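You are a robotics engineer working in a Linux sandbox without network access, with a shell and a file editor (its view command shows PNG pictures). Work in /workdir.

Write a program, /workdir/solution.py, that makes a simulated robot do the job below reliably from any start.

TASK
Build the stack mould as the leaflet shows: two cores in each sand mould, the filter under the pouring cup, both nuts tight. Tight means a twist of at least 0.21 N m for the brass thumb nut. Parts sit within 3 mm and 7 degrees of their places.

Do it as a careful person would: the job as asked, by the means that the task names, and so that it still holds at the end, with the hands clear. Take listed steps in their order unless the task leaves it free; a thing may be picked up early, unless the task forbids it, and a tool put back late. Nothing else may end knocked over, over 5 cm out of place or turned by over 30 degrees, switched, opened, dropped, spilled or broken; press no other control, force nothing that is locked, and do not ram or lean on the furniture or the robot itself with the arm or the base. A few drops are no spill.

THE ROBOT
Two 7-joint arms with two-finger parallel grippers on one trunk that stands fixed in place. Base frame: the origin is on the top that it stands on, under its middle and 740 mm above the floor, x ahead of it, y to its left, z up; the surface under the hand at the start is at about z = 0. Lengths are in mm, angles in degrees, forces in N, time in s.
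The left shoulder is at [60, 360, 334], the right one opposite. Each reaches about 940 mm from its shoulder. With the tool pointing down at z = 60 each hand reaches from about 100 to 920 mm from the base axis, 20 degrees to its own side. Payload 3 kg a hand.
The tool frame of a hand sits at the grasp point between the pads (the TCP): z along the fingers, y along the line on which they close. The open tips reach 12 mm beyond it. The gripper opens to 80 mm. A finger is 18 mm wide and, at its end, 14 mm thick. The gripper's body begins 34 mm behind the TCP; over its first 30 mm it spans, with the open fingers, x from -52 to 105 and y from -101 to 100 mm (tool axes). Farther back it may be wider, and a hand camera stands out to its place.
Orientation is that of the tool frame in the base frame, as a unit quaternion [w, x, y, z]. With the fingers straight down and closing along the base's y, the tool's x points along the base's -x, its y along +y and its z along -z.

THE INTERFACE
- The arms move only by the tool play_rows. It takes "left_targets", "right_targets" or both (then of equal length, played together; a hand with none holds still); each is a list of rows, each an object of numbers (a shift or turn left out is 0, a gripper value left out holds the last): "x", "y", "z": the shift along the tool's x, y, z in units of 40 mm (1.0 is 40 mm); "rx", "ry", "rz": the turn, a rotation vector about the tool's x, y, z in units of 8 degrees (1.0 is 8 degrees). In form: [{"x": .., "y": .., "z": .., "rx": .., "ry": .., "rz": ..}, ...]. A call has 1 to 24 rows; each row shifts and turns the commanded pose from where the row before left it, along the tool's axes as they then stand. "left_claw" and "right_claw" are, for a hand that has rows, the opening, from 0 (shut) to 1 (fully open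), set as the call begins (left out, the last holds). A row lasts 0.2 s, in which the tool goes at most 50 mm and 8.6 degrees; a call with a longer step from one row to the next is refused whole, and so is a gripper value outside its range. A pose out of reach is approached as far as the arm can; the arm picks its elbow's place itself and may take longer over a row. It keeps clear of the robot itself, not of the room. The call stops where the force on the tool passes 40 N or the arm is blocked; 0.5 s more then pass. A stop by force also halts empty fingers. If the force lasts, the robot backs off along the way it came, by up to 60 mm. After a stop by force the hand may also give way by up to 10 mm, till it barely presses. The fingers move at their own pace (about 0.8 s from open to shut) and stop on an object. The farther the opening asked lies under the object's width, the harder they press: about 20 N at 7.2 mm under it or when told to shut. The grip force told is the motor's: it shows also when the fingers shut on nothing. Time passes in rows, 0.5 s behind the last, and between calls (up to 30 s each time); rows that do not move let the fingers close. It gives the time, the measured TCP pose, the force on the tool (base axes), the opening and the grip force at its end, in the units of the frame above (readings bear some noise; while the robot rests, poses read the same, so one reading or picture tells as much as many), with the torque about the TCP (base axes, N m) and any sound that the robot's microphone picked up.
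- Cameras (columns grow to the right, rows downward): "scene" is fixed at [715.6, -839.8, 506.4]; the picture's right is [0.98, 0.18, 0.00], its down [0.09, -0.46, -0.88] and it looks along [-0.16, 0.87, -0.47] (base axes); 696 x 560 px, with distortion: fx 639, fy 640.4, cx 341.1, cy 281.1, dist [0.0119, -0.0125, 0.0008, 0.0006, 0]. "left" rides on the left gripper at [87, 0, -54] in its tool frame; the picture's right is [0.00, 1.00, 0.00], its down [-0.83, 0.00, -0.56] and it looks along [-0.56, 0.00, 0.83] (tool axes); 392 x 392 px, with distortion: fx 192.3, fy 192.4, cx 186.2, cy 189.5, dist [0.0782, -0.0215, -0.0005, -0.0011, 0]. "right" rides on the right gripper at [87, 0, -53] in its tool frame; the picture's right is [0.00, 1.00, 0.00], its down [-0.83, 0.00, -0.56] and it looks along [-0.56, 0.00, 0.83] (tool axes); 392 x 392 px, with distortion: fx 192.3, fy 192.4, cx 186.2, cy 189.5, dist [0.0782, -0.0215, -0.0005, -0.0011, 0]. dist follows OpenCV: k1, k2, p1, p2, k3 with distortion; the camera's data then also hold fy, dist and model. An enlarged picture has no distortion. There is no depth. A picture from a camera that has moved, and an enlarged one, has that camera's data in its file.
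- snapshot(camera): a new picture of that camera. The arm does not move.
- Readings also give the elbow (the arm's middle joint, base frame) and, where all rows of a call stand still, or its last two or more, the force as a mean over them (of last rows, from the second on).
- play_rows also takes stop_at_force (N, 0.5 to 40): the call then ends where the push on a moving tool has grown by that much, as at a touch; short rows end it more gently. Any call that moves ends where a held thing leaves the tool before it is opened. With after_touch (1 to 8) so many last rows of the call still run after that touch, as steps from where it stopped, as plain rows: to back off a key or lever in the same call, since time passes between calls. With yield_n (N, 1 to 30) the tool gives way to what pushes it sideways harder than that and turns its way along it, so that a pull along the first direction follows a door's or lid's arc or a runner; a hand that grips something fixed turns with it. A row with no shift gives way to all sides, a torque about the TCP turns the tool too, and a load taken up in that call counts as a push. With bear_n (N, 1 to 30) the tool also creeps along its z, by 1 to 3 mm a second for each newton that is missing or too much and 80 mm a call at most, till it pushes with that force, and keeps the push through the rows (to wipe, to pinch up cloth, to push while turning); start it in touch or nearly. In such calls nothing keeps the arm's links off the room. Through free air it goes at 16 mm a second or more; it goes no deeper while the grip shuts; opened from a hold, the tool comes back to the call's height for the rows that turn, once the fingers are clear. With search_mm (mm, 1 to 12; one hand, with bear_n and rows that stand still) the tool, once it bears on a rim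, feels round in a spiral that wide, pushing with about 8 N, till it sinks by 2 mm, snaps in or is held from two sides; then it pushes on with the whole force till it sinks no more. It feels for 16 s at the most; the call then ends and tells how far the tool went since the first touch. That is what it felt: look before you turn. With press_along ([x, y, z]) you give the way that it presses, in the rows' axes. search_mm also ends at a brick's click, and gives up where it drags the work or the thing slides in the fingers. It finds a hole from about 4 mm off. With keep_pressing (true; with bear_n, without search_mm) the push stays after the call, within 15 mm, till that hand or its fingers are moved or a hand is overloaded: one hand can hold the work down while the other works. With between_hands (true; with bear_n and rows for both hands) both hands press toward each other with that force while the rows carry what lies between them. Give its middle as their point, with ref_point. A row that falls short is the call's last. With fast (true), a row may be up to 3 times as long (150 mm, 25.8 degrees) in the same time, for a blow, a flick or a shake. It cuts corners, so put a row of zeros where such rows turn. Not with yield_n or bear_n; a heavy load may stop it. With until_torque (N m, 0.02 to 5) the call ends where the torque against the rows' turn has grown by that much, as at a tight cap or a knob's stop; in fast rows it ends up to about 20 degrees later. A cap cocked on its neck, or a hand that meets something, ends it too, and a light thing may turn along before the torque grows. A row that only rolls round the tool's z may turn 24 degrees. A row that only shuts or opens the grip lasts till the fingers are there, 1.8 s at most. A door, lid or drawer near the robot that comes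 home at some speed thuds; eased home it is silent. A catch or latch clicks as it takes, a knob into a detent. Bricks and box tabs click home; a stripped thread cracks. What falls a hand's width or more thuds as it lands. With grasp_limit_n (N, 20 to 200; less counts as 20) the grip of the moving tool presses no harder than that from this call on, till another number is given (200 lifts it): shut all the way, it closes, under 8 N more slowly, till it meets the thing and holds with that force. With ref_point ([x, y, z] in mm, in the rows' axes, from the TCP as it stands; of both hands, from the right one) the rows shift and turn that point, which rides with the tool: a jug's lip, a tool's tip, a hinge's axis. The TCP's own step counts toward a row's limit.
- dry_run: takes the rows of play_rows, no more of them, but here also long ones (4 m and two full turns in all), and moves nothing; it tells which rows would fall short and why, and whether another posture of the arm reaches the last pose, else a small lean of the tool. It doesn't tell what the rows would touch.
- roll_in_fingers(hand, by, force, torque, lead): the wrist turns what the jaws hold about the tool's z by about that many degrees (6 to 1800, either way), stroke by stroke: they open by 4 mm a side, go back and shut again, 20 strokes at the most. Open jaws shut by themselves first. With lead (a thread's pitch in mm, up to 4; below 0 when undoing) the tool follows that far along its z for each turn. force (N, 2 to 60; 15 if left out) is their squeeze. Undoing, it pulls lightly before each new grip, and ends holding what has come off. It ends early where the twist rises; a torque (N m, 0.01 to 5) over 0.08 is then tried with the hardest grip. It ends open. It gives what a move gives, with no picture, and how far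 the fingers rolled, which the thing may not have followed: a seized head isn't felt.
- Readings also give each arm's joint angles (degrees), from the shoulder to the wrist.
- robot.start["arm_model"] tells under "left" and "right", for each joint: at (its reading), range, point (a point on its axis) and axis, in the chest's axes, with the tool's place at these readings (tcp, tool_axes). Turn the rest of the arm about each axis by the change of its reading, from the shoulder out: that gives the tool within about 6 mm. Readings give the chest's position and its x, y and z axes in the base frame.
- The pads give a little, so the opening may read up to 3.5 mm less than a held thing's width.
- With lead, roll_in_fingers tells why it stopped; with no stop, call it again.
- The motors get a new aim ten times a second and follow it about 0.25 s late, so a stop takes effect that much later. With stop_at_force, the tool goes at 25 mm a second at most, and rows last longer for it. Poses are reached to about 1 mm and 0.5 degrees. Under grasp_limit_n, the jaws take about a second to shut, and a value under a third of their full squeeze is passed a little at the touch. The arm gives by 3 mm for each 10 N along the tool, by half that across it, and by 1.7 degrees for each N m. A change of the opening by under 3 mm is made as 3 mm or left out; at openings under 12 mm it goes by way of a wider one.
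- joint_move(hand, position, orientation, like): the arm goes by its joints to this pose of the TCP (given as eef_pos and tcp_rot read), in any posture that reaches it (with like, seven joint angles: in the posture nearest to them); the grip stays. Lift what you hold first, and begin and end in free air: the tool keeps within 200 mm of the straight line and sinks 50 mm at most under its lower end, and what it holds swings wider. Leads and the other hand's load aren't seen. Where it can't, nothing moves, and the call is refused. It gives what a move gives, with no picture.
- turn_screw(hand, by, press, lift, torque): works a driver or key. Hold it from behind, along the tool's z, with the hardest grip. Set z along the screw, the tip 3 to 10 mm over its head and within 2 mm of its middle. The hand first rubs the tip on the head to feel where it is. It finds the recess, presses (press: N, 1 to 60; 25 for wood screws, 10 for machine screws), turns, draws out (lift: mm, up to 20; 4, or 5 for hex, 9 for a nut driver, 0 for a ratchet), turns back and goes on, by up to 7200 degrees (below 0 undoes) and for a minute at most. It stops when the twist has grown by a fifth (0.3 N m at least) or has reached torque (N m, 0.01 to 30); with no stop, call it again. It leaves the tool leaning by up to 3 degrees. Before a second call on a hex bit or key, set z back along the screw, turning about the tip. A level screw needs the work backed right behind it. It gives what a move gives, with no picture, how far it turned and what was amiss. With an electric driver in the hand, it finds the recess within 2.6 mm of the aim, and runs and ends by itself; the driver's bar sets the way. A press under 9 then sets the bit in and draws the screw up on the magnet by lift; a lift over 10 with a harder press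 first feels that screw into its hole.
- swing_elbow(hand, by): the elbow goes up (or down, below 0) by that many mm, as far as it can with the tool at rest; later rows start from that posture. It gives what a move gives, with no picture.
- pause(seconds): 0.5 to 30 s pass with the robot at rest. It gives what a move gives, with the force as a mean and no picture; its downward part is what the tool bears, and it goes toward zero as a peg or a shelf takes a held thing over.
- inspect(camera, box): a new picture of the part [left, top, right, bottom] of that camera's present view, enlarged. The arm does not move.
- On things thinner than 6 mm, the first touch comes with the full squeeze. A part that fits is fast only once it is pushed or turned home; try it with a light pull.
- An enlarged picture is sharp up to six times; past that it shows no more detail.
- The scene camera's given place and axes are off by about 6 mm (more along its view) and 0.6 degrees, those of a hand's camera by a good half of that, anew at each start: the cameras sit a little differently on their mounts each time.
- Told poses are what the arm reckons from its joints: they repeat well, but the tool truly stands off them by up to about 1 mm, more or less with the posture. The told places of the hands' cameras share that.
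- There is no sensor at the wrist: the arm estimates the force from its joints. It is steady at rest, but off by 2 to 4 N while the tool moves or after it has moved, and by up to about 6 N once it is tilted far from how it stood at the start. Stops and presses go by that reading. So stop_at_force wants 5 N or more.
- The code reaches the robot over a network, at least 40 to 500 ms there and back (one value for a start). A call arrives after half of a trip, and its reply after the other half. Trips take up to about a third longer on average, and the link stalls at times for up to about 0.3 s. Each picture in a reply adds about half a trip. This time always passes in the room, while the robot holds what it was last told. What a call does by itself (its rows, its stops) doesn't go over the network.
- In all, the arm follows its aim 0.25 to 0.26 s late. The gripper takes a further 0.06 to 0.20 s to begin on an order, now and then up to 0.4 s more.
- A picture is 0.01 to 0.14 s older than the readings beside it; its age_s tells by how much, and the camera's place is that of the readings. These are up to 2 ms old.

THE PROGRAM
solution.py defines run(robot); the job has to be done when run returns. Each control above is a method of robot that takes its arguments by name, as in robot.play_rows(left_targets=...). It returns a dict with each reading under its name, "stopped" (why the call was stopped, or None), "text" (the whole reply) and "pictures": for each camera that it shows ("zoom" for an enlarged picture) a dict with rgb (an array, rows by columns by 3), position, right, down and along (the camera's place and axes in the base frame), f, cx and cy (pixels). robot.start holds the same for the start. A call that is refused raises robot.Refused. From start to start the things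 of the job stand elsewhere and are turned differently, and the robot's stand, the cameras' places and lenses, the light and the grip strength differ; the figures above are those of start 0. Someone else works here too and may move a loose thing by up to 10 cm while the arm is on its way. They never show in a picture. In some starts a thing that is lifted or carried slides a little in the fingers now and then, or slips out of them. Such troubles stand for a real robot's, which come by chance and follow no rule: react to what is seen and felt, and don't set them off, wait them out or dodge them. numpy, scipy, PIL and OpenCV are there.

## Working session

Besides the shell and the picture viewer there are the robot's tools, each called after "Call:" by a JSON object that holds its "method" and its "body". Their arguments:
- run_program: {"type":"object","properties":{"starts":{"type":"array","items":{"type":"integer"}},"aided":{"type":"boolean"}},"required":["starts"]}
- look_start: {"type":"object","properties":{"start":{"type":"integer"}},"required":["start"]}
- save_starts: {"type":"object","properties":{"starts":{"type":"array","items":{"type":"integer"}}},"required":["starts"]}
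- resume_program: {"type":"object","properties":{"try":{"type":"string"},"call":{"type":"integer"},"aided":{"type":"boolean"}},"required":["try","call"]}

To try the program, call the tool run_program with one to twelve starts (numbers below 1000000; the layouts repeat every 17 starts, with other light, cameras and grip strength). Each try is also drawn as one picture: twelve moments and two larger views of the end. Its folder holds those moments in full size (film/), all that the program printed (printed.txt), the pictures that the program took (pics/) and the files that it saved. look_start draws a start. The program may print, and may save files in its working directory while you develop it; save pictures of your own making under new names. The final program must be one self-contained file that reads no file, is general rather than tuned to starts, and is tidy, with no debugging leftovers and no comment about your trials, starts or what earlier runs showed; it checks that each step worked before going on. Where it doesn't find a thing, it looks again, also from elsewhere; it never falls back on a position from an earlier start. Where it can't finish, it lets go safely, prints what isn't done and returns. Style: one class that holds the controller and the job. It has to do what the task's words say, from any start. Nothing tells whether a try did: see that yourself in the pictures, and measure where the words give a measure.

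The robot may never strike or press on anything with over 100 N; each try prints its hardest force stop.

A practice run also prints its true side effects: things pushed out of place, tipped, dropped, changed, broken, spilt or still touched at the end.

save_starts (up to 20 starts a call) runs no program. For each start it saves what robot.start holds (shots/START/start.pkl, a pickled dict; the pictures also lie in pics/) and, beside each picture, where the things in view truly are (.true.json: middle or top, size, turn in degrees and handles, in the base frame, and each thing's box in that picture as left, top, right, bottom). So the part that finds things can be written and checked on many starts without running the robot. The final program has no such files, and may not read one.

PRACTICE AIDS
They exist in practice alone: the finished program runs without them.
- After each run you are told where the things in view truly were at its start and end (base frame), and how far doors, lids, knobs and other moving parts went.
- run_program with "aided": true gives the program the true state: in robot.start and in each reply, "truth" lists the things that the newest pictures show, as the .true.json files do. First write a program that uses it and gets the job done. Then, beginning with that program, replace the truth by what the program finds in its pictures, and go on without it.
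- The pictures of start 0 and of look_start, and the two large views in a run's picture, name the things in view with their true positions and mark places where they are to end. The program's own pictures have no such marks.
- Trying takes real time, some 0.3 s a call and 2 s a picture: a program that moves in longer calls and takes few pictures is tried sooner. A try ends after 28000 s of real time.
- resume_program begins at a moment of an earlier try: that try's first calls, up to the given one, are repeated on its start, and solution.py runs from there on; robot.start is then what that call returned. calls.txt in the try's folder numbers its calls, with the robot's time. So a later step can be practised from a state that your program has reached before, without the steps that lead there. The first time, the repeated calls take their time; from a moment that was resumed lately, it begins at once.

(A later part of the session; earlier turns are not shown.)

```bash
cd /workdir; ls; ls runs | tail -20; wc -l src/*; grep "STEP\|Trying\|SURVEY" runs/039_start126/printed.txt | cut -c1-220 | head -150
```

```text
dev
lay.py
m1.png
m2.png
pics
runs
shots
solution.py
src
start0
037_start110
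037_start111
037_start112
037_start113
037_start115
037_start117
037_start118
038_start111
039_start119
039_start120
039_start121
039_start122
039_start124
039_start126
039_start127
039_start128
039_start130
039_start131
039_start132
039_start133
   17 src/a_head.py
  201 src/b_shapes.py
   93 src/c_vision.py
  317 src/d_survey.py
  262 src/e_plan.py
  759 src/f_job.py
 1649 total
Trying again: the left camera does not measure a mould
  SURVEY missing ['core'] t 372.8
STEP 1 mould 0 call 205 t 373 real 644
STEP 2 core -37 call 234 t 437 real 741
Trying again: the core is not where it was
  SURVEY missing ['core', 'collar'] t 704.0
STEP 2 core -37 call 378 t 704 real 1160
STEP 2 core -37 call 391 t 724 real 1190
STEP 3 core 37 call 414 t 766 real 1253
STEP 3 core 37 call 426 t 781 real 1275
STEP 4 mould 0 call 447 t 818 real 1334
STEP 5 core -37 call 478 t 873 real 1418
Trying again: no core is found that can be gripped
  SURVEY missing ['core'] t 1010.7
STEP 5 core -37 call 551 t 1011 real 1636
Trying again: no core is found that can be gripped
  SURVEY missing ['core'] t 1110.4
STEP 5 core -37 call 600 t 1110 real 1824
Trying again: no core is found that can be gripped
  SURVEY missing ['core'] t 1218.2
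STEP 5 core -37 call 651 t 1218 real 2000
Trying again: no core is found that can be gripped
  SURVEY missing ['cover', 'core'] t 1378.2
STEP 5 core -37 call 734 t 1378 real 2250
Trying again: the core is not where it was
  SURVEY missing ['core'] t 1546.0
STEP 5 core -37 call 818 t 1546 real 2506
Trying again: no core is found that can be gripped
  SURVEY missing ['core'] t 1680.0
STEP 5 core -37 call 889 t 1680 real 2713
Trying again: no core is found that can be gripped
  SURVEY missing ['core'] t 1800.3
STEP 5 core -37 call 949 t 1800 real 2922
Trying again: no core is found that can be gripped
  SURVEY missing ['core'] t 1947.1
STEP 5 core -37 call 1024 t 1947 real 3166
Trying again: no core is found that can be gripped
  SURVEY missing ['core'] t 2090.2
STEP 5 core -37 call 1097 t 2090 real 3394
STEP 6 core 37 call 1118 t 2130 real 3453
Trying again: no core is found that can be gripped
  SURVEY missing ['core'] t 2223.0
STEP 6 core 37 call 1167 t 2223 real 3600
Trying again: no core is found that can be gripped
  SURVEY missing ['core'] t 2333.6
STEP 6 core 37 call 1226 t 2334 real 3759
Trying again: the core is not where it was
  SURVEY missing ['cover', 'core'] t 2531.6
STEP 6 core 37 call 1331 t 2532 real 4020
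Trying again: no core is found that can be gripped
  SURVEY missing ['core'] t 2630.7
STEP 6 core 37 call 1381 t 2631 real 4168
Trying again: no core is found that can be gripped
  SURVEY missing ['core'] t 2736.8
STEP 6 core 37 call 1434 t 2737 real 4298
Trying again: no core is found that can be gripped
  SURVEY missing ['core'] t 2832.9
STEP 6 core 37 call 1483 t 2833 real 4430
Trying again: no core is found that can be gripped
  SURVEY missing ['core'] t 2968.6
STEP 6 core 37 call 1557 t 2969 real 4598
STEP 6 core 37 call 1570 t 2994 real 4623
STEP 7 mould 0 call 1591 t 3029 real 4668
STEP 8 core -37 call 1621 t 3078 real 4734
Trying again: no core is found that can be gripped
  SURVEY missing ['core'] t 3195.0
STEP 8 core -37 call 1693 t 3195 real 4866
Trying again: no core is found that can be gripped
  SURVEY missing ['core'] t 3280.2
STEP 8 core -37 call 1742 t 3280 real 4987
Trying again: no core is found that can be gripped
  SURVEY missing ['core'] t 3380.2
STEP 8 core -37 call 1796 t 3380 real 5105
Trying again: no core is found that can be gripped
  SURVEY missing ['core'] t 3532.7
STEP 8 core -37 call 1879 t 3533 real 5293
Trying again: the core is not where it was
  SURVEY missing ['core'] t 3666.7
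STEP 8 core -37 call 1945 t 3667 real 5457
Trying again: no core is found that can be gripped
  SURVEY missing ['core'] t 3779.8
STEP 8 core -37 call 2009 t 3780 real 5595
Trying again: no core is found that can be gripped
  SURVEY missing ['core'] t 3868.9
STEP 8 core -37 call 2059 t 3869 real 5709
Trying again: the core is not where it was
  SURVEY missing ['core'] t 4031.8
STEP 8 core -37 call 2145 t 4032 real 5904
STEP 9 core 37 call 2169 t 4081 real 5971
Trying again: no core is found that can be gripped
  SURVEY missing ['core'] t 4199.5
STEP 9 core 37 call 2232 t 4200 real 6127
Trying again: no core is found that can be gripped
  SURVEY missing ['core'] t 4315.7
STEP 9 core 37 call 2295 t 4316 real 6288
Trying again: no core is found that can be gripped
  SURVEY missing ['core'] t 4407.9
STEP 9 core 37 call 2346 t 4408 real 6424
Trying again: no core is found that can be gripped
  SURVEY missing ['core'] t 4551.7
STEP 9 core 37 call 2427 t 4552 real 6625
Trying again: no core is found that can be gripped
  SURVEY missing ['core'] t 4624.9
STEP 9 core 37 call 2469 t 4625 real 6723
Trying again: no core is found that can be gripped
  SURVEY missing ['core'] t 4703.8
STEP 9 core 37 call 2519 t 4704 real 6827
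Trying again: no core is found that can be gripped
  SURVEY missing ['core'] t 4773.9
STEP 9 core 37 call 2559 t 4774 real 6930
Trying again: no core is found that can be gripped
  SURVEY missing ['core'] t 4844.2
STEP 9 core 37 call 2600 t 4844 real 7033
Trying again: no core is found that can be gripped
  SURVEY missing ['core'] t 4986.0
STEP 9 core 37 call 2677 t 4986 real 7228
Trying again: no core is found that can be gripped
  SURVEY missing ['core'] t 5073.8
STEP 9 core 37 call 2728 t 5074 real 7356
Trying again: no core is found that can be gripped
  SURVEY missing ['core'] t 5169.2
STEP 9 core 37 call 2788 t 5169 real 7489
Trying again: no core is found that can be gripped
  SURVEY missing ['core'] t 5242.1
STEP 9 core 37 call 2828 t 5242 real 7599
Trying again: no core is found that can be gripped
  SURVEY missing ['core'] t 5356.5
STEP 9 core 37 call 2892 t 5356 real 7761
Trying again: no core is found that can be gripped
```

```bash
cd /workdir; cat src/a_head.py src/b_shapes.py
```

```text
"""Builds the stack mould as the leaflet shows.

The hand cameras find the parts by colour and measure them by fitting their shapes to the edges in the
pictures. Each part is measured before it is gripped, in the fingers, and in its place. Grips are chosen by
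the room they leave the hand; a part that lies badly is first stood up on a free spot. Lengths are in mm,
angles in degrees, and poses are 4 x 4 matrices in the base frame.
"""
from functools import lru_cache
from itertools import product
from types import SimpleNamespace as Record

import cv2
import numpy as np
from numpy.linalg import inv, norm
from scipy import ndimage
from scipy.spatial.transform import Rotation


# ---------------------------------------------------------------------------------------------- shapes

def shape(boxes=(), cones=(), bores=()):
    """A solid of boxes (x0, x1, y0, y1, z0, z1) and upright cones (x, z0, z1, r0, r1), less bores (as cones)."""
    a = np.linspace(0, 2 * np.pi, 20, endpoint=False)
    hulls = [np.array(list(product(b[:2], b[2:4], b[4:]))) for b in boxes]
    hulls += [np.vstack([np.c_[x + r * np.cos(a), r * np.sin(a), z + 0 * a] for z, r in ((z0, r0), (z1, r1))])
              for x, z0, z1, r0, r1 in cones]
    return Record(boxes=np.reshape(boxes, (-1, 6)), cones=np.reshape(cones, (-1, 5)), bores=np.reshape(bores, (-1, 5)),
                  hulls=hulls, extent=norm(np.ptp(np.vstack(hulls), axis=0)[1:]) / 2)


def lathe(profile, places=(0,)):
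    """The cones of a round body with this profile of (z, radius) points, one body at each x of places."""
    return [(x, z0, z1, r0, r1) for x in places for (z0, r0), (z1, r1) in zip(profile, profile[1:]) if z1 > z0]


def slab(height, bores):
    """One of the long parts that go over the rods."""
    return shape([(-90, 90, -28, 28, 0, height)], bores=bores + lathe([(-1, 4.9), (height + 1, 4.9)], RODS))


RODS, SEATS = (-75, 75), (-37, 37)
ROD_TOP, THREAD_FOOT, BASE_TOP, BOARD_TOP, SEAT_DEPTH, RECESS_DEPTH = 194, 167.5, 17, 10, 14, 6
SHAPES = {
    'base': shape([(-110, 110, -55, 55, 0, BASE_TOP)], lathe([(BASE_TOP, 4), (192.8, 4), (ROD_TOP, 2.9)], RODS)),
    'tips': shape(cones=lathe([(164, 4), (192.8, 4), (ROD_TOP, 2.9)], RODS)),
    'mould': slab(28, lathe([(-1, 6), (29, 6)]) + lathe([(14, 8.35), (20, 8.35), (20, 18), (29, 18)], SEATS)),
    'cover': slab(24, lathe([(-1, 6), (18, 6), (18, 15.5), (25, 15.5)])),
    'plate': slab(8, lathe([(-1, 22.4), (9, 22.4)])),
    'stands': shape([(x - 4, x + 4, -20, 20, -10, 0) for x in (-50, 50)]),
    'core': shape(cones=lathe([(0, 6.5), (1.5, 8), (22.5, 8), (24, 6.5)])),
    'filter': shape(cones=lathe([(0, 14), (1, 15), (17, 15), (18, 14)])),
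    'collar': shape(cones=lathe([(0, 11), (12, 11)]), bores=lathe([(-1, 5.9), (1, 4.7), (11, 4.7), (13, 5.9)])),
    'nut': shape(cones=lathe([(0, 8.5), (4.8, 8.5), (4.8, 14.7), (14.6, 14.3)]),
                 bores=lathe([(-1, 4.4), (16, 4.4)])),
    'cup': shape(cones=lathe([(0, 21), (22, 21), (42, 28), (52, 28)]),
                 bores=lathe([(-1, 16.5), (22, 16.5), (42, 23.5), (53, 23.5)])),
}


def hand_shape(opening):
    """The gripper with its camera and wrist, in the tool frame."""
    w = opening / 2
    boxes = [(-21, 21, -102, 102, -65, -34), (-32, 32, -102, 102, -107, -55), (-52, -30, -16, 16, -87, -47),
             (30, 58, -5, 5, -112, -78), (58, 73, -5, 5, -100, -70), (73, 96, -5, 5, -96, -62),
             (76, 110, -14, 14, -83, -55), (88, 104, -14, 14, -55, -47), (-32, 32, -95, 95, -160, -107)]
    for y0, y1, z0, z1, x in ((w, w + 14, -8, 12, 9), (w + 3, w + 21, -20, -8, 10), (w + 6, w + 28, -36, -20, 11)):
        boxes += [(-x, x, y0, y1, z0, z1), (-x, x, -y1, -y0, z0, z1)]
    return shape(boxes, [(0, -270, -107, 48, 46)])


# -------------------------------------------------------------------------------------------- geometry

def frame(place=(0, 0, 0), axes=np.eye(3)):
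    pose = np.eye(4)
    pose[:3, :3], pose[:3, 3] = axes, place
    return pose


def turn(vector):
    """Rotation matrix of a rotation vector in radians."""
    return Rotation.from_rotvec(vector).as_matrix()


def spin(yaw):
    return frame(axes=turn([0, 0, np.radians(yaw)]))


def pitch(tilt):
    return frame(axes=turn([0, np.radians(tilt), 0]))


def rolled(angle):
    return frame(axes=turn([np.radians(angle), 0, 0]))


def turned_to(pose, axis):
    """A pose's axes, turned the shortest way till its z lies along an axis."""
    normal = np.cross(pose[:3, 2], axis)
    return turn(unit(normal) * np.arctan2(norm(normal), pose[:3, 2] @ axis)) @ pose[:3, :3]


def raised(pose, by):
    return frame((0, 0, by)) @ pose


def halfway(a, b):
    return frame((a[:3, 3] + b[:3, 3]) / 2, Rotation.from_matrix([a[:3, :3], b[:3, :3]]).mean().as_matrix())


def carry(pose, points):
    return np.asarray(points, float) @ pose[:3, :3].T + pose[:3, 3]


def unit(v):
    return v / (norm(v, axis=-1, keepdims=True) + 1e-12)


def heading(v):
    return np.degrees(np.arctan2(v[1], v[0]))


def lean(pose):
    """Angle between a pose's z axis and the vertical."""
    return np.degrees(np.arccos(np.clip(pose[2, 2], -1, 1)))


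def distance(solid, points):
    """Signed distance of points, given in a solid's own frame, from its surface."""
    def nearest(gaps):
        outside = np.sqrt(sum(np.maximum(g, 0) ** 2 for g in gaps))
        return (outside + np.minimum(np.maximum.reduce(gaps), 0)).min(axis=1, initial=1e6)

    def cones(c):
        radius = c[:, 3] + (c[:, 4] - c[:, 3]) * np.clip((z - c[:, 1]) / (c[:, 2] - c[:, 1]), 0, 1)
        return nearest([np.hypot(x - c[:, 0], y) - radius, np.maximum(c[:, 1] - z, z - c[:, 2])]) if len(c) else 1e6

    x, y, z = points.T[:, :, None]
    b = solid.boxes
    boxes = nearest([np.maximum(b[:, 2 * k] - v, v - b[:, 2 * k + 1]) for k, v in enumerate((x, y, z))]) if len(b) else 1e6
    return np.maximum(np.minimum(boxes, cones(solid.cones)), -cones(solid.bores))


def contours(solid, eye):
    """Points and directions along a solid's edges and along its outline as seen from eye, in its own frame."""
    points, ways = [], []

    def line(a, b):
        a, b = np.array(a, float), np.array(b, float)
        count = int(np.clip(norm(b - a) / 1.5, 1, 30))
        points.append(a + (b - a) * (np.arange(count)[:, None] + 0.5) / count)
        ways.append(np.tile(unit(b - a), (count, 1)))

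    for box in solid.boxes:
        for k, corner in product(range(3), product((0, 1), repeat=3)):
            if not corner[k]:
                line(*[[box[2 * i] if not (corner[i] or (i == k and end)) else box[2 * i + 1] for i in range(3)]
                       for end in (0, 1)])
    for x, z0, z1, r0, r1 in solid.cones:
        reach = np.hypot(eye[0] - x, eye[1]) + 1e-9
        cosine = (r0 + (r1 - r0) * (eye[2] - z0) / (z1 - z0)) / reach
        if abs(cosine) < 1:
            for a in np.arctan2(eye[1], eye[0] - x) + np.arccos(cosine) * np.array([-1, 1]):
                line((x + r0 * np.cos(a), r0 * np.sin(a), z0), (x + r1 * np.cos(a), r1 * np.sin(a), z1))
    top = max([*solid.boxes[:, 5], *solid.cones[:, 2]])
    rings = {(x, z, np.interp(z, (z0, z1), (r0, r1)))
             for x, z0, z1, r0, r1 in [*solid.cones, *solid.bores] for z in (max(z0, 0), min(z1, top))}
    for x, z, r in sorted(rings):
        a = np.linspace(0, 2 * np.pi, int(np.clip(4 * r, 16, 40)), endpoint=False)
        points.append(np.c_[x + r * np.cos(a), r * np.sin(a), np.full_like(a, z)])
        ways.append(np.c_[-np.sin(a), np.cos(a), 0 * a])
    points, ways = np.vstack(points), np.vstack(ways)
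    real = np.abs(distance(solid, points)) < 0.3
    return points[real], ways[real]


def unobstructed(points, eye, things):
    """Which points can be seen from eye past the things, found by stepping along each line of sight."""
    ways, far = unit(eye - points), norm(eye - points, axis=1)
    seen = np.ones(len(points), bool)
    for thing in things:
        inward = inv(thing.pose)
        starts, steps = carry(inward, points), ways @ inward[:3, :3].T
        gone, live = np.full(len(points), 0.8), np.flatnonzero(seen)
        for k in range(24):
            gap = distance(thing.solid, starts[live] + gone[live, None] * steps[live])
            seen[live[gap < -0.12]] = False
            gone[live] += np.maximum(gap, 0.6 + 0.25 * k)
            live = live[(gap >= -0.12) & (gone[live] < far[live] - 30)]
            if not len(live):
                break
    return seen


HEIGHT = {kind: max([*s.boxes[:, 5], *s.cones[:, 2]]) for kind, s in SHAPES.items()}
EDGE_CONTRAST = 6
LONG, SYMMETRIC = ('base', 'mould', 'cover', 'plate'), ('core', 'collar', 'filter')


def part(kind, pose):
    return Record(kind=kind, solid=SHAPES[kind], pose=pose, score=0, studied=False, hidden=False)


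def middle(thing):
    return carry(thing.pose, (0, 0, HEIGHT[thing.kind] / 2))


def corners(thing):
    return carry(thing.pose, np.vstack(thing.solid.hulls))


def underside(thing):
    return corners(thing)[:, 2].min()


def alike(kind):
    """The kinds that look like this one from afar."""
    return SYMMETRIC if kind in SYMMETRIC else (kind,)
```

```bash
cd /workdir; cat src/c_vision.py src/d_survey.py
```

```text
# ---------------------------------------------------------------------------------------------- vision

def told_camera(picture):
    axes = Rotation.from_matrix(np.c_[picture['right'], picture['down'], picture['along']])
    return frame(picture['position'], axes.as_matrix())


def camera_of(view):
    """Where the camera stood for a view: as told, with the correction found for its mount."""
    return view.tool @ view.correction @ view.mount


def project(view, points):
    local = carry(inv(camera_of(view)), points)
    depth = np.maximum(local[..., 2:], 1)
    return view.f * local[..., :2] / depth + view.centre, depth[..., 0]


def sample(image, pixels):
    return cv2.remap(image, np.float32(pixels), None, cv2.INTER_LINEAR, borderMode=cv2.BORDER_REPLICATE)


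def find_edges(thing, view, others, span):
    """Looks for picture edges up to span mm to either side of each visible contour point of a thing."""
    eye = camera_of(view)[:3, 3]
    local, ways = contours(thing.solid, carry(inv(thing.pose), eye))
    points = carry(thing.pose, local)
    pixels, depth = project(view, points)
    along = project(view, points + 0.5 * ways @ thing.pose[:3, :3].T)[0] - pixels
    keep = np.flatnonzero((np.abs(pixels - view.image.shape[0] / 2) < view.image.shape[0] / 2 - 4).all(axis=1)
                          & (depth > 30) & (norm(along, axis=1) > 0.12 * view.f / depth))
    keep = keep[unobstructed(points[keep], eye, [thing, view.gripper, *view.screens, *others])]
    if len(keep) < 4:
        return None
    pixels, along, scale = pixels[keep], unit(along[keep]), view.f / depth[keep]
    across = along @ [[0, 1], [-1, 0]]
    half = int(np.clip(span * np.median(scale), 3, 45)) + 2
    offsets = np.arange(-half, half + 1)
    line = pixels[:, None] + offsets[:, None] * across[:, None]
    profile = sum(sample(view.image, line + s * along[:, None]) for s in (-1.5, 0, 1.5)) / 3
    slope = norm(profile[:, 2:] - profile[:, :-2], axis=2)
    before, peak, after = slope[:, :-2], slope[:, 1:-1], slope[:, 2:]
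    strength = (peak > before) * (peak >= after) * peak ** 3 / (peak ** 3 + EDGE_CONTRAST ** 3)
    where = offsets[2:-2] + 0.5 * (after - before) / np.maximum(2 * peak - before - after, 1e-3).clip(min=np.abs(after - before))
    return Record(view=view, local=local[keep], pixels=pixels, across=across, scale=scale, where=where, strength=strength)


def in_sight(thing, view, others):
    """Whether the others leave at least half of a thing's contours to be seen."""
    alone, among = [find_edges(thing, view, screens, 1) for screens in ([], others)]
    return among is not None and 2 * len(among.local) >= len(alone.local)


def fit(thing, views, slack, span, others=(), calibrate=False):
    """Moves a thing so that its contours meet the edges in the views; returns the share that do, per view.

    slack tells how far it may turn (degrees) and shift (mm) about and along the base's axes. With calibrate,
    the correction of the views' camera mount is found along with it.
    """
    slack = np.r_[np.radians(slack[:3]), slack[3:], np.array([0.01] * 3 + [5] * 3) * calibrate] + 1e-6
    moved, support = np.zeros(12), np.zeros(len(views))
    for width in [span / 3 ** k for k in range(3) if span / 3 ** k > 1.5] + [1.3]:
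        edges = [find_edges(thing, view, others, 1.5 * width) for view in views]
        for blur in np.geomspace(0.7 * width, 0.2 * width, 5):
            pivot = middle(thing)
            matrix, vector = np.diag(slack ** -2), -moved / slack ** 2
            for k, e in enumerate(edges):
                if e is None:
                    continue
                points, camera = carry(thing.pose, e.local), camera_of(e.view)
                pixels, depth = project(e.view, points)
                gaps = e.where - ((pixels - e.pixels) * e.across).sum(axis=1, keepdims=True)
                sigma = np.maximum(blur * e.scale, 0.7)
                pull = e.strength * np.exp(-0.5 * (gaps / sigma[:, None]) ** 2)
                total = pull.sum(axis=1)
                support[k] = np.mean(np.minimum(total, 1))
                inward = -((pixels - e.view.centre) * e.across).sum(axis=1)
                push = np.c_[e.view.f * e.across, inward] @ camera[:3, :3].T / depth[:, None]
                tool = e.view.tool
                jacobian = np.c_[np.cross(points - pivot, push), push,
                                 -np.cross(points - tool[:3, 3], push) @ tool[:3, :3], -push @ tool[:3, :3]]
                weight = 0.1 / (sigma ** 2 * (total + 0.15))
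                matrix += (jacobian.T * (weight * total)) @ jacobian
                vector += jacobian.T @ (weight * (pull * gaps).sum(axis=1))
            step = np.linalg.solve(matrix, vector)
            moved += step
            thing.pose = frame(pivot + step[3:6], turn(step[:3])) @ frame(-pivot) @ thing.pose
            if calibrate:
                views[0].correction[:] = frame(step[9:], turn(step[6:9])) @ views[0].correction
    return support



# Colours as (log red/green, log blue/green), once the table has been brought to its own entry.
COLOURS = {'table': (-0.22, -0.03), 'board': (0.08, -0.07), 'grey': (-0.02, 0.03), 'white': (9, 9),
           'mould': (0.08, -0.31), 'cover': (0.35, -0.15), 'plate': (-0.17, 0.3), 'nut': (0.23, -0.78), 'cup': (0.6, -0.58)}
LABEL, COVERED = {name: k + 1 for k, name in enumerate(COLOURS)}, 10
LOOKS = {'base': ('grey',), 'mould': ('mould',), 'cover': ('cover',), 'plate': ('plate',), 'core': ('white', 'grey'),
         'filter': ('white', 'grey'), 'collar': ('white', 'grey'), 'nut': ('nut', 'mould'), 'cup': ('cup', 'cover', 'nut', 'mould')}
MAP_CORNER, MAP_SIZE = np.array([0, -700]), (1100, 1500)
LEAFLET_TOP, BIN_RIM, BIN_TOP, PILE_TOP, BOARD_LENGTH = 280, 77, 105, 40, 440


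def tint(image):
    """Two colour ratios and the brightness of each pixel, as logarithms."""
    r, g, b = cv2.split(np.log(cv2.GaussianBlur(image, (0, 0), 1) + 8))
    return np.dstack([r - g, b - g, g])


def colour_cast(views):
    """How far a camera's colours are off, judged by the green table."""
    pixels = np.vstack([tint(v.image)[::4, ::4, :2].reshape(-1, 2) for v in views])
    return np.median(pixels[(pixels[:, 0] < -0.13) & (pixels[:, 0] + pixels[:, 1] < -0.14)], axis=0) - COLOURS['table']


def label(view, cast):
    """The nearest of COLOURS for each pixel, or 0 on the gripper; greys that outshine the ground count as white."""
    t = tint(view.image)
    labels = 1 + np.argmin([(t[..., 0] - cast[0] - a) ** 2 + (t[..., 1] - cast[1] - b) ** 2 for a, b in COLOURS.values()], axis=0)
    board, grey = labels == LABEL['board'], labels == LABEL['grey']
    if board.any():
        labels[board & (t[..., 0] < np.median(t[board, 0]) - 0.04)] = LABEL['grey']
    ground = np.r_[t[labels == LABEL['table'], 2], t[board, 2] + 0.45, np.median(t[..., 2])]
    labels[(grey | board) & (t[..., 2] > np.median(ground) + 0.15)] = LABEL['white']
    return np.uint8(labels) * (1 - silhouette(view.gripper, view))


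def silhouette(thing, view):
    """The pixels that a thing covers in a view."""
    mask = np.zeros(view.image.shape[:2], np.uint8)
    for hull in thing.solid.hulls:
        pixels, depth = project(view, carry(thing.pose, hull))
        if (depth > 5).sum() > 2:
            cv2.fillConvexPoly(mask, np.int32(16 * cv2.convexHull(np.float32(pixels[depth > 5]))), 1, shift=4)
    return mask


def cut_out(view, thing, size=80):
    """A small square view round a thing, whose image tells which pixels have that thing's colours."""
    pixel, depth = project(view, middle(thing))
    scale = size * depth / view.f / (2.6 * thing.solid.extent + 20)
    warp = np.c_[scale * np.eye(2), size / 2 - scale * pixel]
    labels = cv2.warpAffine(view.labels, warp, (size, size), flags=cv2.INTER_NEAREST)
    mask = ndimage.binary_fill_holes(np.isin(labels, [LABEL[name] for name in LOOKS[thing.kind]]))
    return Record(**{**vars(view), 'f': view.f * scale, 'centre': (view.centre - pixel) * scale + size / 2,
                     'image': np.float32(np.where(labels > 0, mask, 0.5))})


def likeness(thing, cut, play=0):
    """How well a thing's colours fill its silhouette and end there, and the best shift of up to play pixels."""
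    inside = silhouette(thing, cut)
    round_it = cv2.dilate(inside, disc(3)) - inside
    template = np.float32(inside / max(inside.sum(), 1) - round_it / max(round_it.sum(), 1))
    _, score, _, where = cv2.minMaxLoc(cv2.matchTemplate(np.pad(cut.image, play), template, cv2.TM_CCORR))
    return score, np.array(where) - play


def showing(thing, views):
    """Those of the views that have a thing in the picture, the fullest first."""
    def share(view):
        pixels, depth = project(view, corners(thing))
        return np.mean((np.abs(pixels - len(view.image) / 2) < len(view.image) / 2).all(axis=1) & (depth > 30))

    return sorted((view for view in views if share(view) > (0.2 if thing.kind in LONG else 0.6)), key=share, reverse=True)


def axis_turns():
    """Turns that point the z axis all round, about 20 degrees apart; the first leaves it upright."""
    return [turn(np.radians(tip) * np.array([np.cos(a), np.sin(a), 0])) for tip in range(0, 181, 18)
            for a in np.linspace(0, 2 * np.pi, max(1, round(18 * np.sin(np.radians(tip)))), endpoint=False)]


def recognise(kind, place, views, level, others):
    """The best pose for a round part near a place, as a thing with its score: first by colour, then by edges.

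    It is taken to stand on the level, on either end; without one, it is tried at all angles and at any height.
    """
    def centred(axes):
        return part(kind, frame(place, axes) @ frame((0, 0, -HEIGHT[kind] / 2)))

    def matched(axes):
        guess, weights = centred(axes), np.array([1e-4, 1e-4, 0.01 if loose else 100])
        matrix, vector = np.diag(weights), weights * (place + [0, 0, 0 if loose else level - underside(guess)])
        for cut in cuts:
            score, shift = likeness(guess, cut, 12)
            camera = camera_of(cut)
            ray = unit(camera[:3, :3] @ [*(project(cut, place)[0] + shift - cut.centre), cut.f])
            across = max(score, 0) ** 2 * (np.eye(3) - np.outer(ray, ray))
            matrix, vector, guess.score = matrix + across, vector + across @ camera[:3, 3], guess.score + score
        guess.pose[:3, 3] += np.linalg.solve(matrix, vector) - place
        return guess

    loose, cuts = level is None, [cut_out(view, centred(np.eye(3))) for view in views]
    turns = [axes for axes in axis_turns() if (kind not in SYMMETRIC or axes[2, 2] > -0.01) and (loose or abs(axes[2, 2]) > 0.99)]
    guesses = sorted(map(matched, turns), key=lambda g: -g.score)[:5]
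    for guess in guesses:
        support = fit(guess, views, (12, 12, 12, 3, 3, 3) if loose else (0, 0, 0, 3, 3, 0.2), 2.5, others)
        guess.score = (np.mean(support) + np.mean([likeness(guess, cut)[0] for cut in cuts])) / 2 - 0.05 * loose
    return max(guesses, key=lambda g: g.score)


def from_above(views, z, known=()):
    """Lays the views' labels on the level z, as a map of 1 mm cells; where a known thing shows, it is COVERED."""
    out = np.zeros(MAP_SIZE, np.uint8)
    for view in views:
        labels = view.labels.copy()
        labels[cv2.dilate(sum((silhouette(thing, view) for thing in known), 0 * labels), disc(2)) > 0] = COVERED
        cells = np.array([[0, 1, MAP_CORNER[0]], [1, 0, MAP_CORNER[1]], [0, 0, z], [0, 0, 1]])
        lens = np.array([[view.f, 0, view.centre[0]], [0, view.f, view.centre[1]], [0, 0, 1]])
        cv2.warpPerspective(labels, lens @ inv(camera_of(view))[:3] @ cells, MAP_SIZE[::-1], out,
                            cv2.INTER_NEAREST | cv2.WARP_INVERSE_MAP, cv2.BORDER_TRANSPARENT)
    return out


def disc(radius):
    return cv2.getStructuringElement(cv2.MORPH_ELLIPSE, (2 * radius + 1,) * 2)


def opened(mask, radius):
    return cv2.morphologyEx(np.uint8(mask), cv2.MORPH_OPEN, disc(radius)) > 0


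def rectangles(mask, length, width):
    """Poses on the level 0 at which a rectangle of this size fills a map's mask and little lies round it."""
    coarse = cv2.resize(np.float32(mask), None, fx=0.2, fy=0.2, interpolation=cv2.INTER_AREA)
    x, y = 5 * np.mgrid[-29:30, -29:30]
    yaws, scores = np.arange(0, 180, 5), []
    for a in np.radians(yaws):
        beyond = np.maximum(np.abs(x * np.cos(a) + y * np.sin(a)) - length / 2, np.abs(y * np.cos(a) - x * np.sin(a)) - width / 2)
        inside, round_it = beyond < -1, (beyond > 3) & (beyond < 18)
        scores.append(cv2.filter2D(coarse, -1, np.float32(inside / inside.sum() - round_it / round_it.sum())))
    best = np.max(scores, axis=0)
    peaks = np.argwhere((best == ndimage.maximum_filter(best, 9)) & (best > 0.4))
    return [frame((*(MAP_CORNER + 5 * p + 2), 0)) @ spin(yaws[np.argmax([s[tuple(p)] for s in scores])]) for p in peaks]


def spots(mask, ground, smallest, largest):
    """Middles of the patches of a map's mask that have about the right area and lie on the ground."""
    count, patches, stats, middles = cv2.connectedComponentsWithStats(np.uint8(mask))
    for k in range(1, count):
        left, top, w, h, area = stats[k]
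        if smallest < area < largest and max(w, h) < 2.2 * np.sqrt(largest):
            window = np.s_[max(top - 12, 0):top + h + 12, max(left - 12, 0):left + w + 12]
            if ground[window][patches[window] != k].mean() > 0.35:
                yield MAP_CORNER + middles[k][::-1]


def past_table(stations):
    """Map of how far each cell lies past the table's far edge, which is the longest edge of all that is green."""
    green = opened(np.any([from_above(views, 0) == LABEL['table'] for views in stations], axis=0), 5)
    patches = ndimage.label(cv2.dilate(np.uint8(green), np.ones((61, 61))))[0]
    green &= patches == np.bincount(patches[green]).argmax()
    outline = cv2.approxPolyDP(cv2.convexHull(np.int32(np.argwhere(green))), 4, True)[:, 0]
    outward = (np.roll(outline, -1, axis=0) - outline) @ [[0, -1], [1, 0]]
    edge = np.argmax(norm(outward, axis=1) * (unit(outward)[:, 0] > 0.3))
    return (np.moveaxis(np.indices(MAP_SIZE), 0, 2) - outline[edge]) @ unit(outward[edge])


def draw_heights(heights, things):
    """Raises a map of heights to the tops of things."""
    hulls = [carry(thing.pose, hull) for thing in things for hull in thing.solid.hulls]
    tops = np.zeros_like(heights)
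    for hull in sorted(hulls, key=lambda h: h[:, 2].max()):
        outline = cv2.convexHull(np.float32(hull[:, :2] - MAP_CORNER))[:, 0, ::-1]
        cv2.fillConvexPoly(tops, np.int32(16 * outline), hull[:, 2].max(), shift=4)
    return np.maximum(heights, tops)


def height_at(heights, points):
    cells = np.clip(np.int32(np.asarray(points)[..., :2] - MAP_CORNER + 0.5), 0, np.array(MAP_SIZE) - 1)
    return heights[cells[..., 0], cells[..., 1]]


def footprint(things):
    return draw_heights(np.zeros(MAP_SIZE, np.float32), things) > 0


def bounding_box(mask):
    """The smallest rectangle round a map's mask, as a mask."""
    outline = cv2.boxPoints(cv2.minAreaRect(cv2.findNonZero(np.uint8(mask))))
    return cv2.fillConvexPoly(np.zeros(MAP_SIZE, np.uint8), np.int32(16 * outline), 1, shift=4) > 0


def bench_heights(stations, past, long_parts):
    """Map of the height of all that is no part: the boards under the long parts, the bin, the shirts and the leaflet."""
    maps = [from_above(views, 0, long_parts) for views in stations]
    has = {name: np.any([m == k for m in maps], axis=0) for name, k in LABEL.items()}
    heights = np.zeros(MAP_SIZE, np.float32)
    brown = opened(np.any([from_above(views, BOARD_TOP) == LABEL['board'] for views in stations], axis=0) & (past < 0), 4)
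    under = footprint([t for t in long_parts if t.kind != 'base'])
    patches = ndimage.label(cv2.dilate(np.uint8(brown | under), disc(3)))[0]
    for k in np.unique(patches[under]):
        board = brown & (patches == k)
        if board.sum() > 10000 and max(cv2.minAreaRect(cv2.findNonZero(np.uint8(board)))[1]) < BOARD_LENGTH:
            heights[bounding_box(board)] = BOARD_TOP
    other = np.any([(m > 0) & (m != COVERED) for m in maps], axis=0) & ~opened(has['table'], 2) & (heights == 0) & ~under & (past < 0)
    patches, count = ndimage.label(opened(other, 32))
    for patch in (patches == k + 1 for k in range(count)):
        patch |= (cv2.dilate(np.uint8(patch), disc(14)) > 0) & bounding_box(patch) & other
        if (has['nut'] | has['cup'])[patch].mean() < 0.1:
            behind_foot = np.cumsum(patch[::-1], axis=0)[::-1][patch]
            heights[patch] = np.minimum(60 + 2.1 * behind_foot, LEAFLET_TOP)
        else:
            whole = cv2.fillConvexPoly(np.uint8(patch), cv2.convexHull(cv2.findNonZero(np.uint8(patch))), 1)
            top = PILE_TOP if has['nut'][patch].mean() > 0.75 else BIN_TOP
            heights = np.maximum(heights, whole * np.minimum(BIN_RIM + 0.6 * cv2.distanceTransform(whole, cv2.DIST_L2, 3), top))
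    return draw_heights(heights, [part('stands', t.pose) for t in long_parts if t.kind == 'plate' and t.pose[2, 3] > BOARD_TOP + 5])


def along_sight(views, place, level, z):
    """The point at height z that the views from one station show where a place on a level would be."""
    eye = camera_of(views[0])[:3, 3]
    return eye + (np.r_[place[:2], level] - eye) * (eye[2] - z) / (eye[2] - level)


def long_sightings(kinds, views, zone, known):
    """What looks like a long part of these kinds in the views from one station, as things with rough poses."""
    seen = from_above(views, 20, known)
    for kind in kinds:
        foot, top = {'base': (0, 15), 'mould': (10, 30), 'cover': (10, 28), 'plate': (20, 26)}[kind]
        for pose in rectangles((seen == LABEL[LOOKS[kind][0]]) & zone, *2 * SHAPES[kind].boxes[0, [1, 3]]):
            yield part(kind, frame((*along_sight(views, pose[:, 3], 20, top)[:2], foot), pose[:3, :3]))


def round_sightings(views, zone, known, floor):
    """What looks like a round part on a floor in the views from one station, as (the kinds it may be, its middle)."""
    seen = from_above(views, floor + 10, [t for t in known if floor == BOARD_TOP or t.kind not in LONG])
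    has = {name: (seen == k) & zone for name, k in LABEL.items()}
    ground, neutral = has['table'] | has['board'] | (seen == COVERED) | (floor > BOARD_TOP), has['grey'] | has['white']
    white = cv2.morphologyEx(np.uint8(has['white']), cv2.MORPH_CLOSE, disc(4))
    for kinds, mask, smallest, largest in ((('cup',), opened(has['cup'], 1), 700, 5000), (('nut',), opened(has['nut'], 2), 200, 1200),
                                           (SYMMETRIC, opened(white, 4), 90, 1200), (SYMMETRIC, opened(neutral, 5), 150, 1400)):
        for place in spots(mask, ground, smallest, largest):
            yield kinds, along_sight(views, place, floor + 10, floor - 3 + 0.55 * HEIGHT[kinds[0]])


def vacant(thing, others):
    """Whether a thing does not stand in the place of one of the others."""
    points = carry(thing.pose, [(x, 0, HEIGHT[thing.kind] / 2) for x in ((-60, 0, 60) if thing.kind in LONG else (0,))])
    return all(distance(t.solid, carry(inv(t.pose), points)).min() > 4
               and (t.kind in LONG or norm(middle(thing) - middle(t)) > 0.6 * t.solid.extent) for t in others)


def sure(thing):
    """Whether a far view is enough to go by for a thing."""
    if thing.kind in LONG:
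        return thing.score > 0.55
    return lean(thing.pose) < 0.1 and thing.score > (0.56 if thing.kind in SYMMETRIC else 0.45)


def find_long_parts(stations, zone, known):
    """The loose long parts, besides the known things, that the views from several stations bear out."""
    screens = [t for t in known if t.kind != 'base']
    guesses = [thing for views in stations for thing in long_sightings(LONG[1:], views, zone, screens)]
    for thing in guesses:
        seen = showing(thing, sum(stations, []))
        fit(thing, seen, (0, 0, 5, 8, 8, 0), 9)
        thing.score = np.mean(sorted(fit(thing, seen, (6, 6, 3, 4, 4, 4.2), 4))[-2:] or 0)
    found = []
    for thing in sorted(guesses, key=lambda t: -t.score):
        if thing.score > 0.2 and vacant(thing, known + found):
            found.append(thing)
    return found


def locate(thing, views, others):
    """The best pose for a long part near its rough one; unless that fits well, it is tried propped up on something."""
    tries = []
    for rise, tip, roll in ((0, 0, 0), (10, 0, 0), (-10, 0, 0), (24, 0, 0), (12, 9, 0), (12, -9, 0), (10, 0, 25), (10, 0, -25)):
        tries.append(part(thing.kind, raised(thing.pose, rise) @ pitch(tip) @ rolled(roll)))
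        fit(tries[-1], views, (4, 3, 10, 10, 10, 4), 13, others)
        tries[-1].score = np.mean(fit(tries[-1], views, (5, 5, 3, 3, 3, 3), 4, others))
        if tries[-1].score > 0.62:
            break
    return max(tries, key=lambda t: t.score)


def identify(kinds, place, views, ground, others=(), enough=0.62):
    """The likeliest round part of these kinds near a place; tipped poses are tried unless a standing one scores enough."""
    levels = {0, BOARD_TOP} if place[2] < 60 else set()
    if height_at(ground, place) > BOARD_TOP or not levels:
        levels.add(height_at(ground, place))
    standing = [recognise(kind, place, views, level, others) for kind in kinds for level in levels]
    for thing in standing:
        ring = middle(thing) + [(5, 0, 0), (-5, 0, 0), (0, 5, 0), (0, -5, 0)]
        thing.score -= min(abs(height_at(ground, ring) - underside(thing)).min(), 10) / 40
    best = max(standing, key=lambda t: t.score)
    if best.score > enough:
        return best
    tipped = [recognise(kind, place, views, None, others) for kind in kinds]
    for thing in tipped:
        thing.score -= np.clip(height_at(ground, corners(thing)).min(initial=BOARD_TOP) - underside(thing) - 2, 0, 5) / 20
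    return max([best] + tipped, key=lambda t: t.score)


def find_round_parts(stations, zone, floor, ground, known):
    """The round parts on a floor, besides the known things, that the views from several stations bear out."""
    found, tried = [], []
    for kinds, place in [guess for views in stations for guess in round_sightings(views, zone, known, floor)]:
        guess = part(kinds[0], frame(place - (0, 0, HEIGHT[kinds[0]] / 2)))
        if not vacant(guess, known + found) or any(norm(place - p) < 4 for p in tried):
            continue
        tried.append(place)
        seen = [view for views in stations for view in showing(guess, views)[:1]]
        if seen:
            thing = identify(kinds, place, sorted(seen, key=lambda v: norm(camera_of(v)[:3, 3] - place))[:3], ground)
            if thing.score > 0.36 and vacant(thing, known + found):
                found.append(thing)
    return found
```

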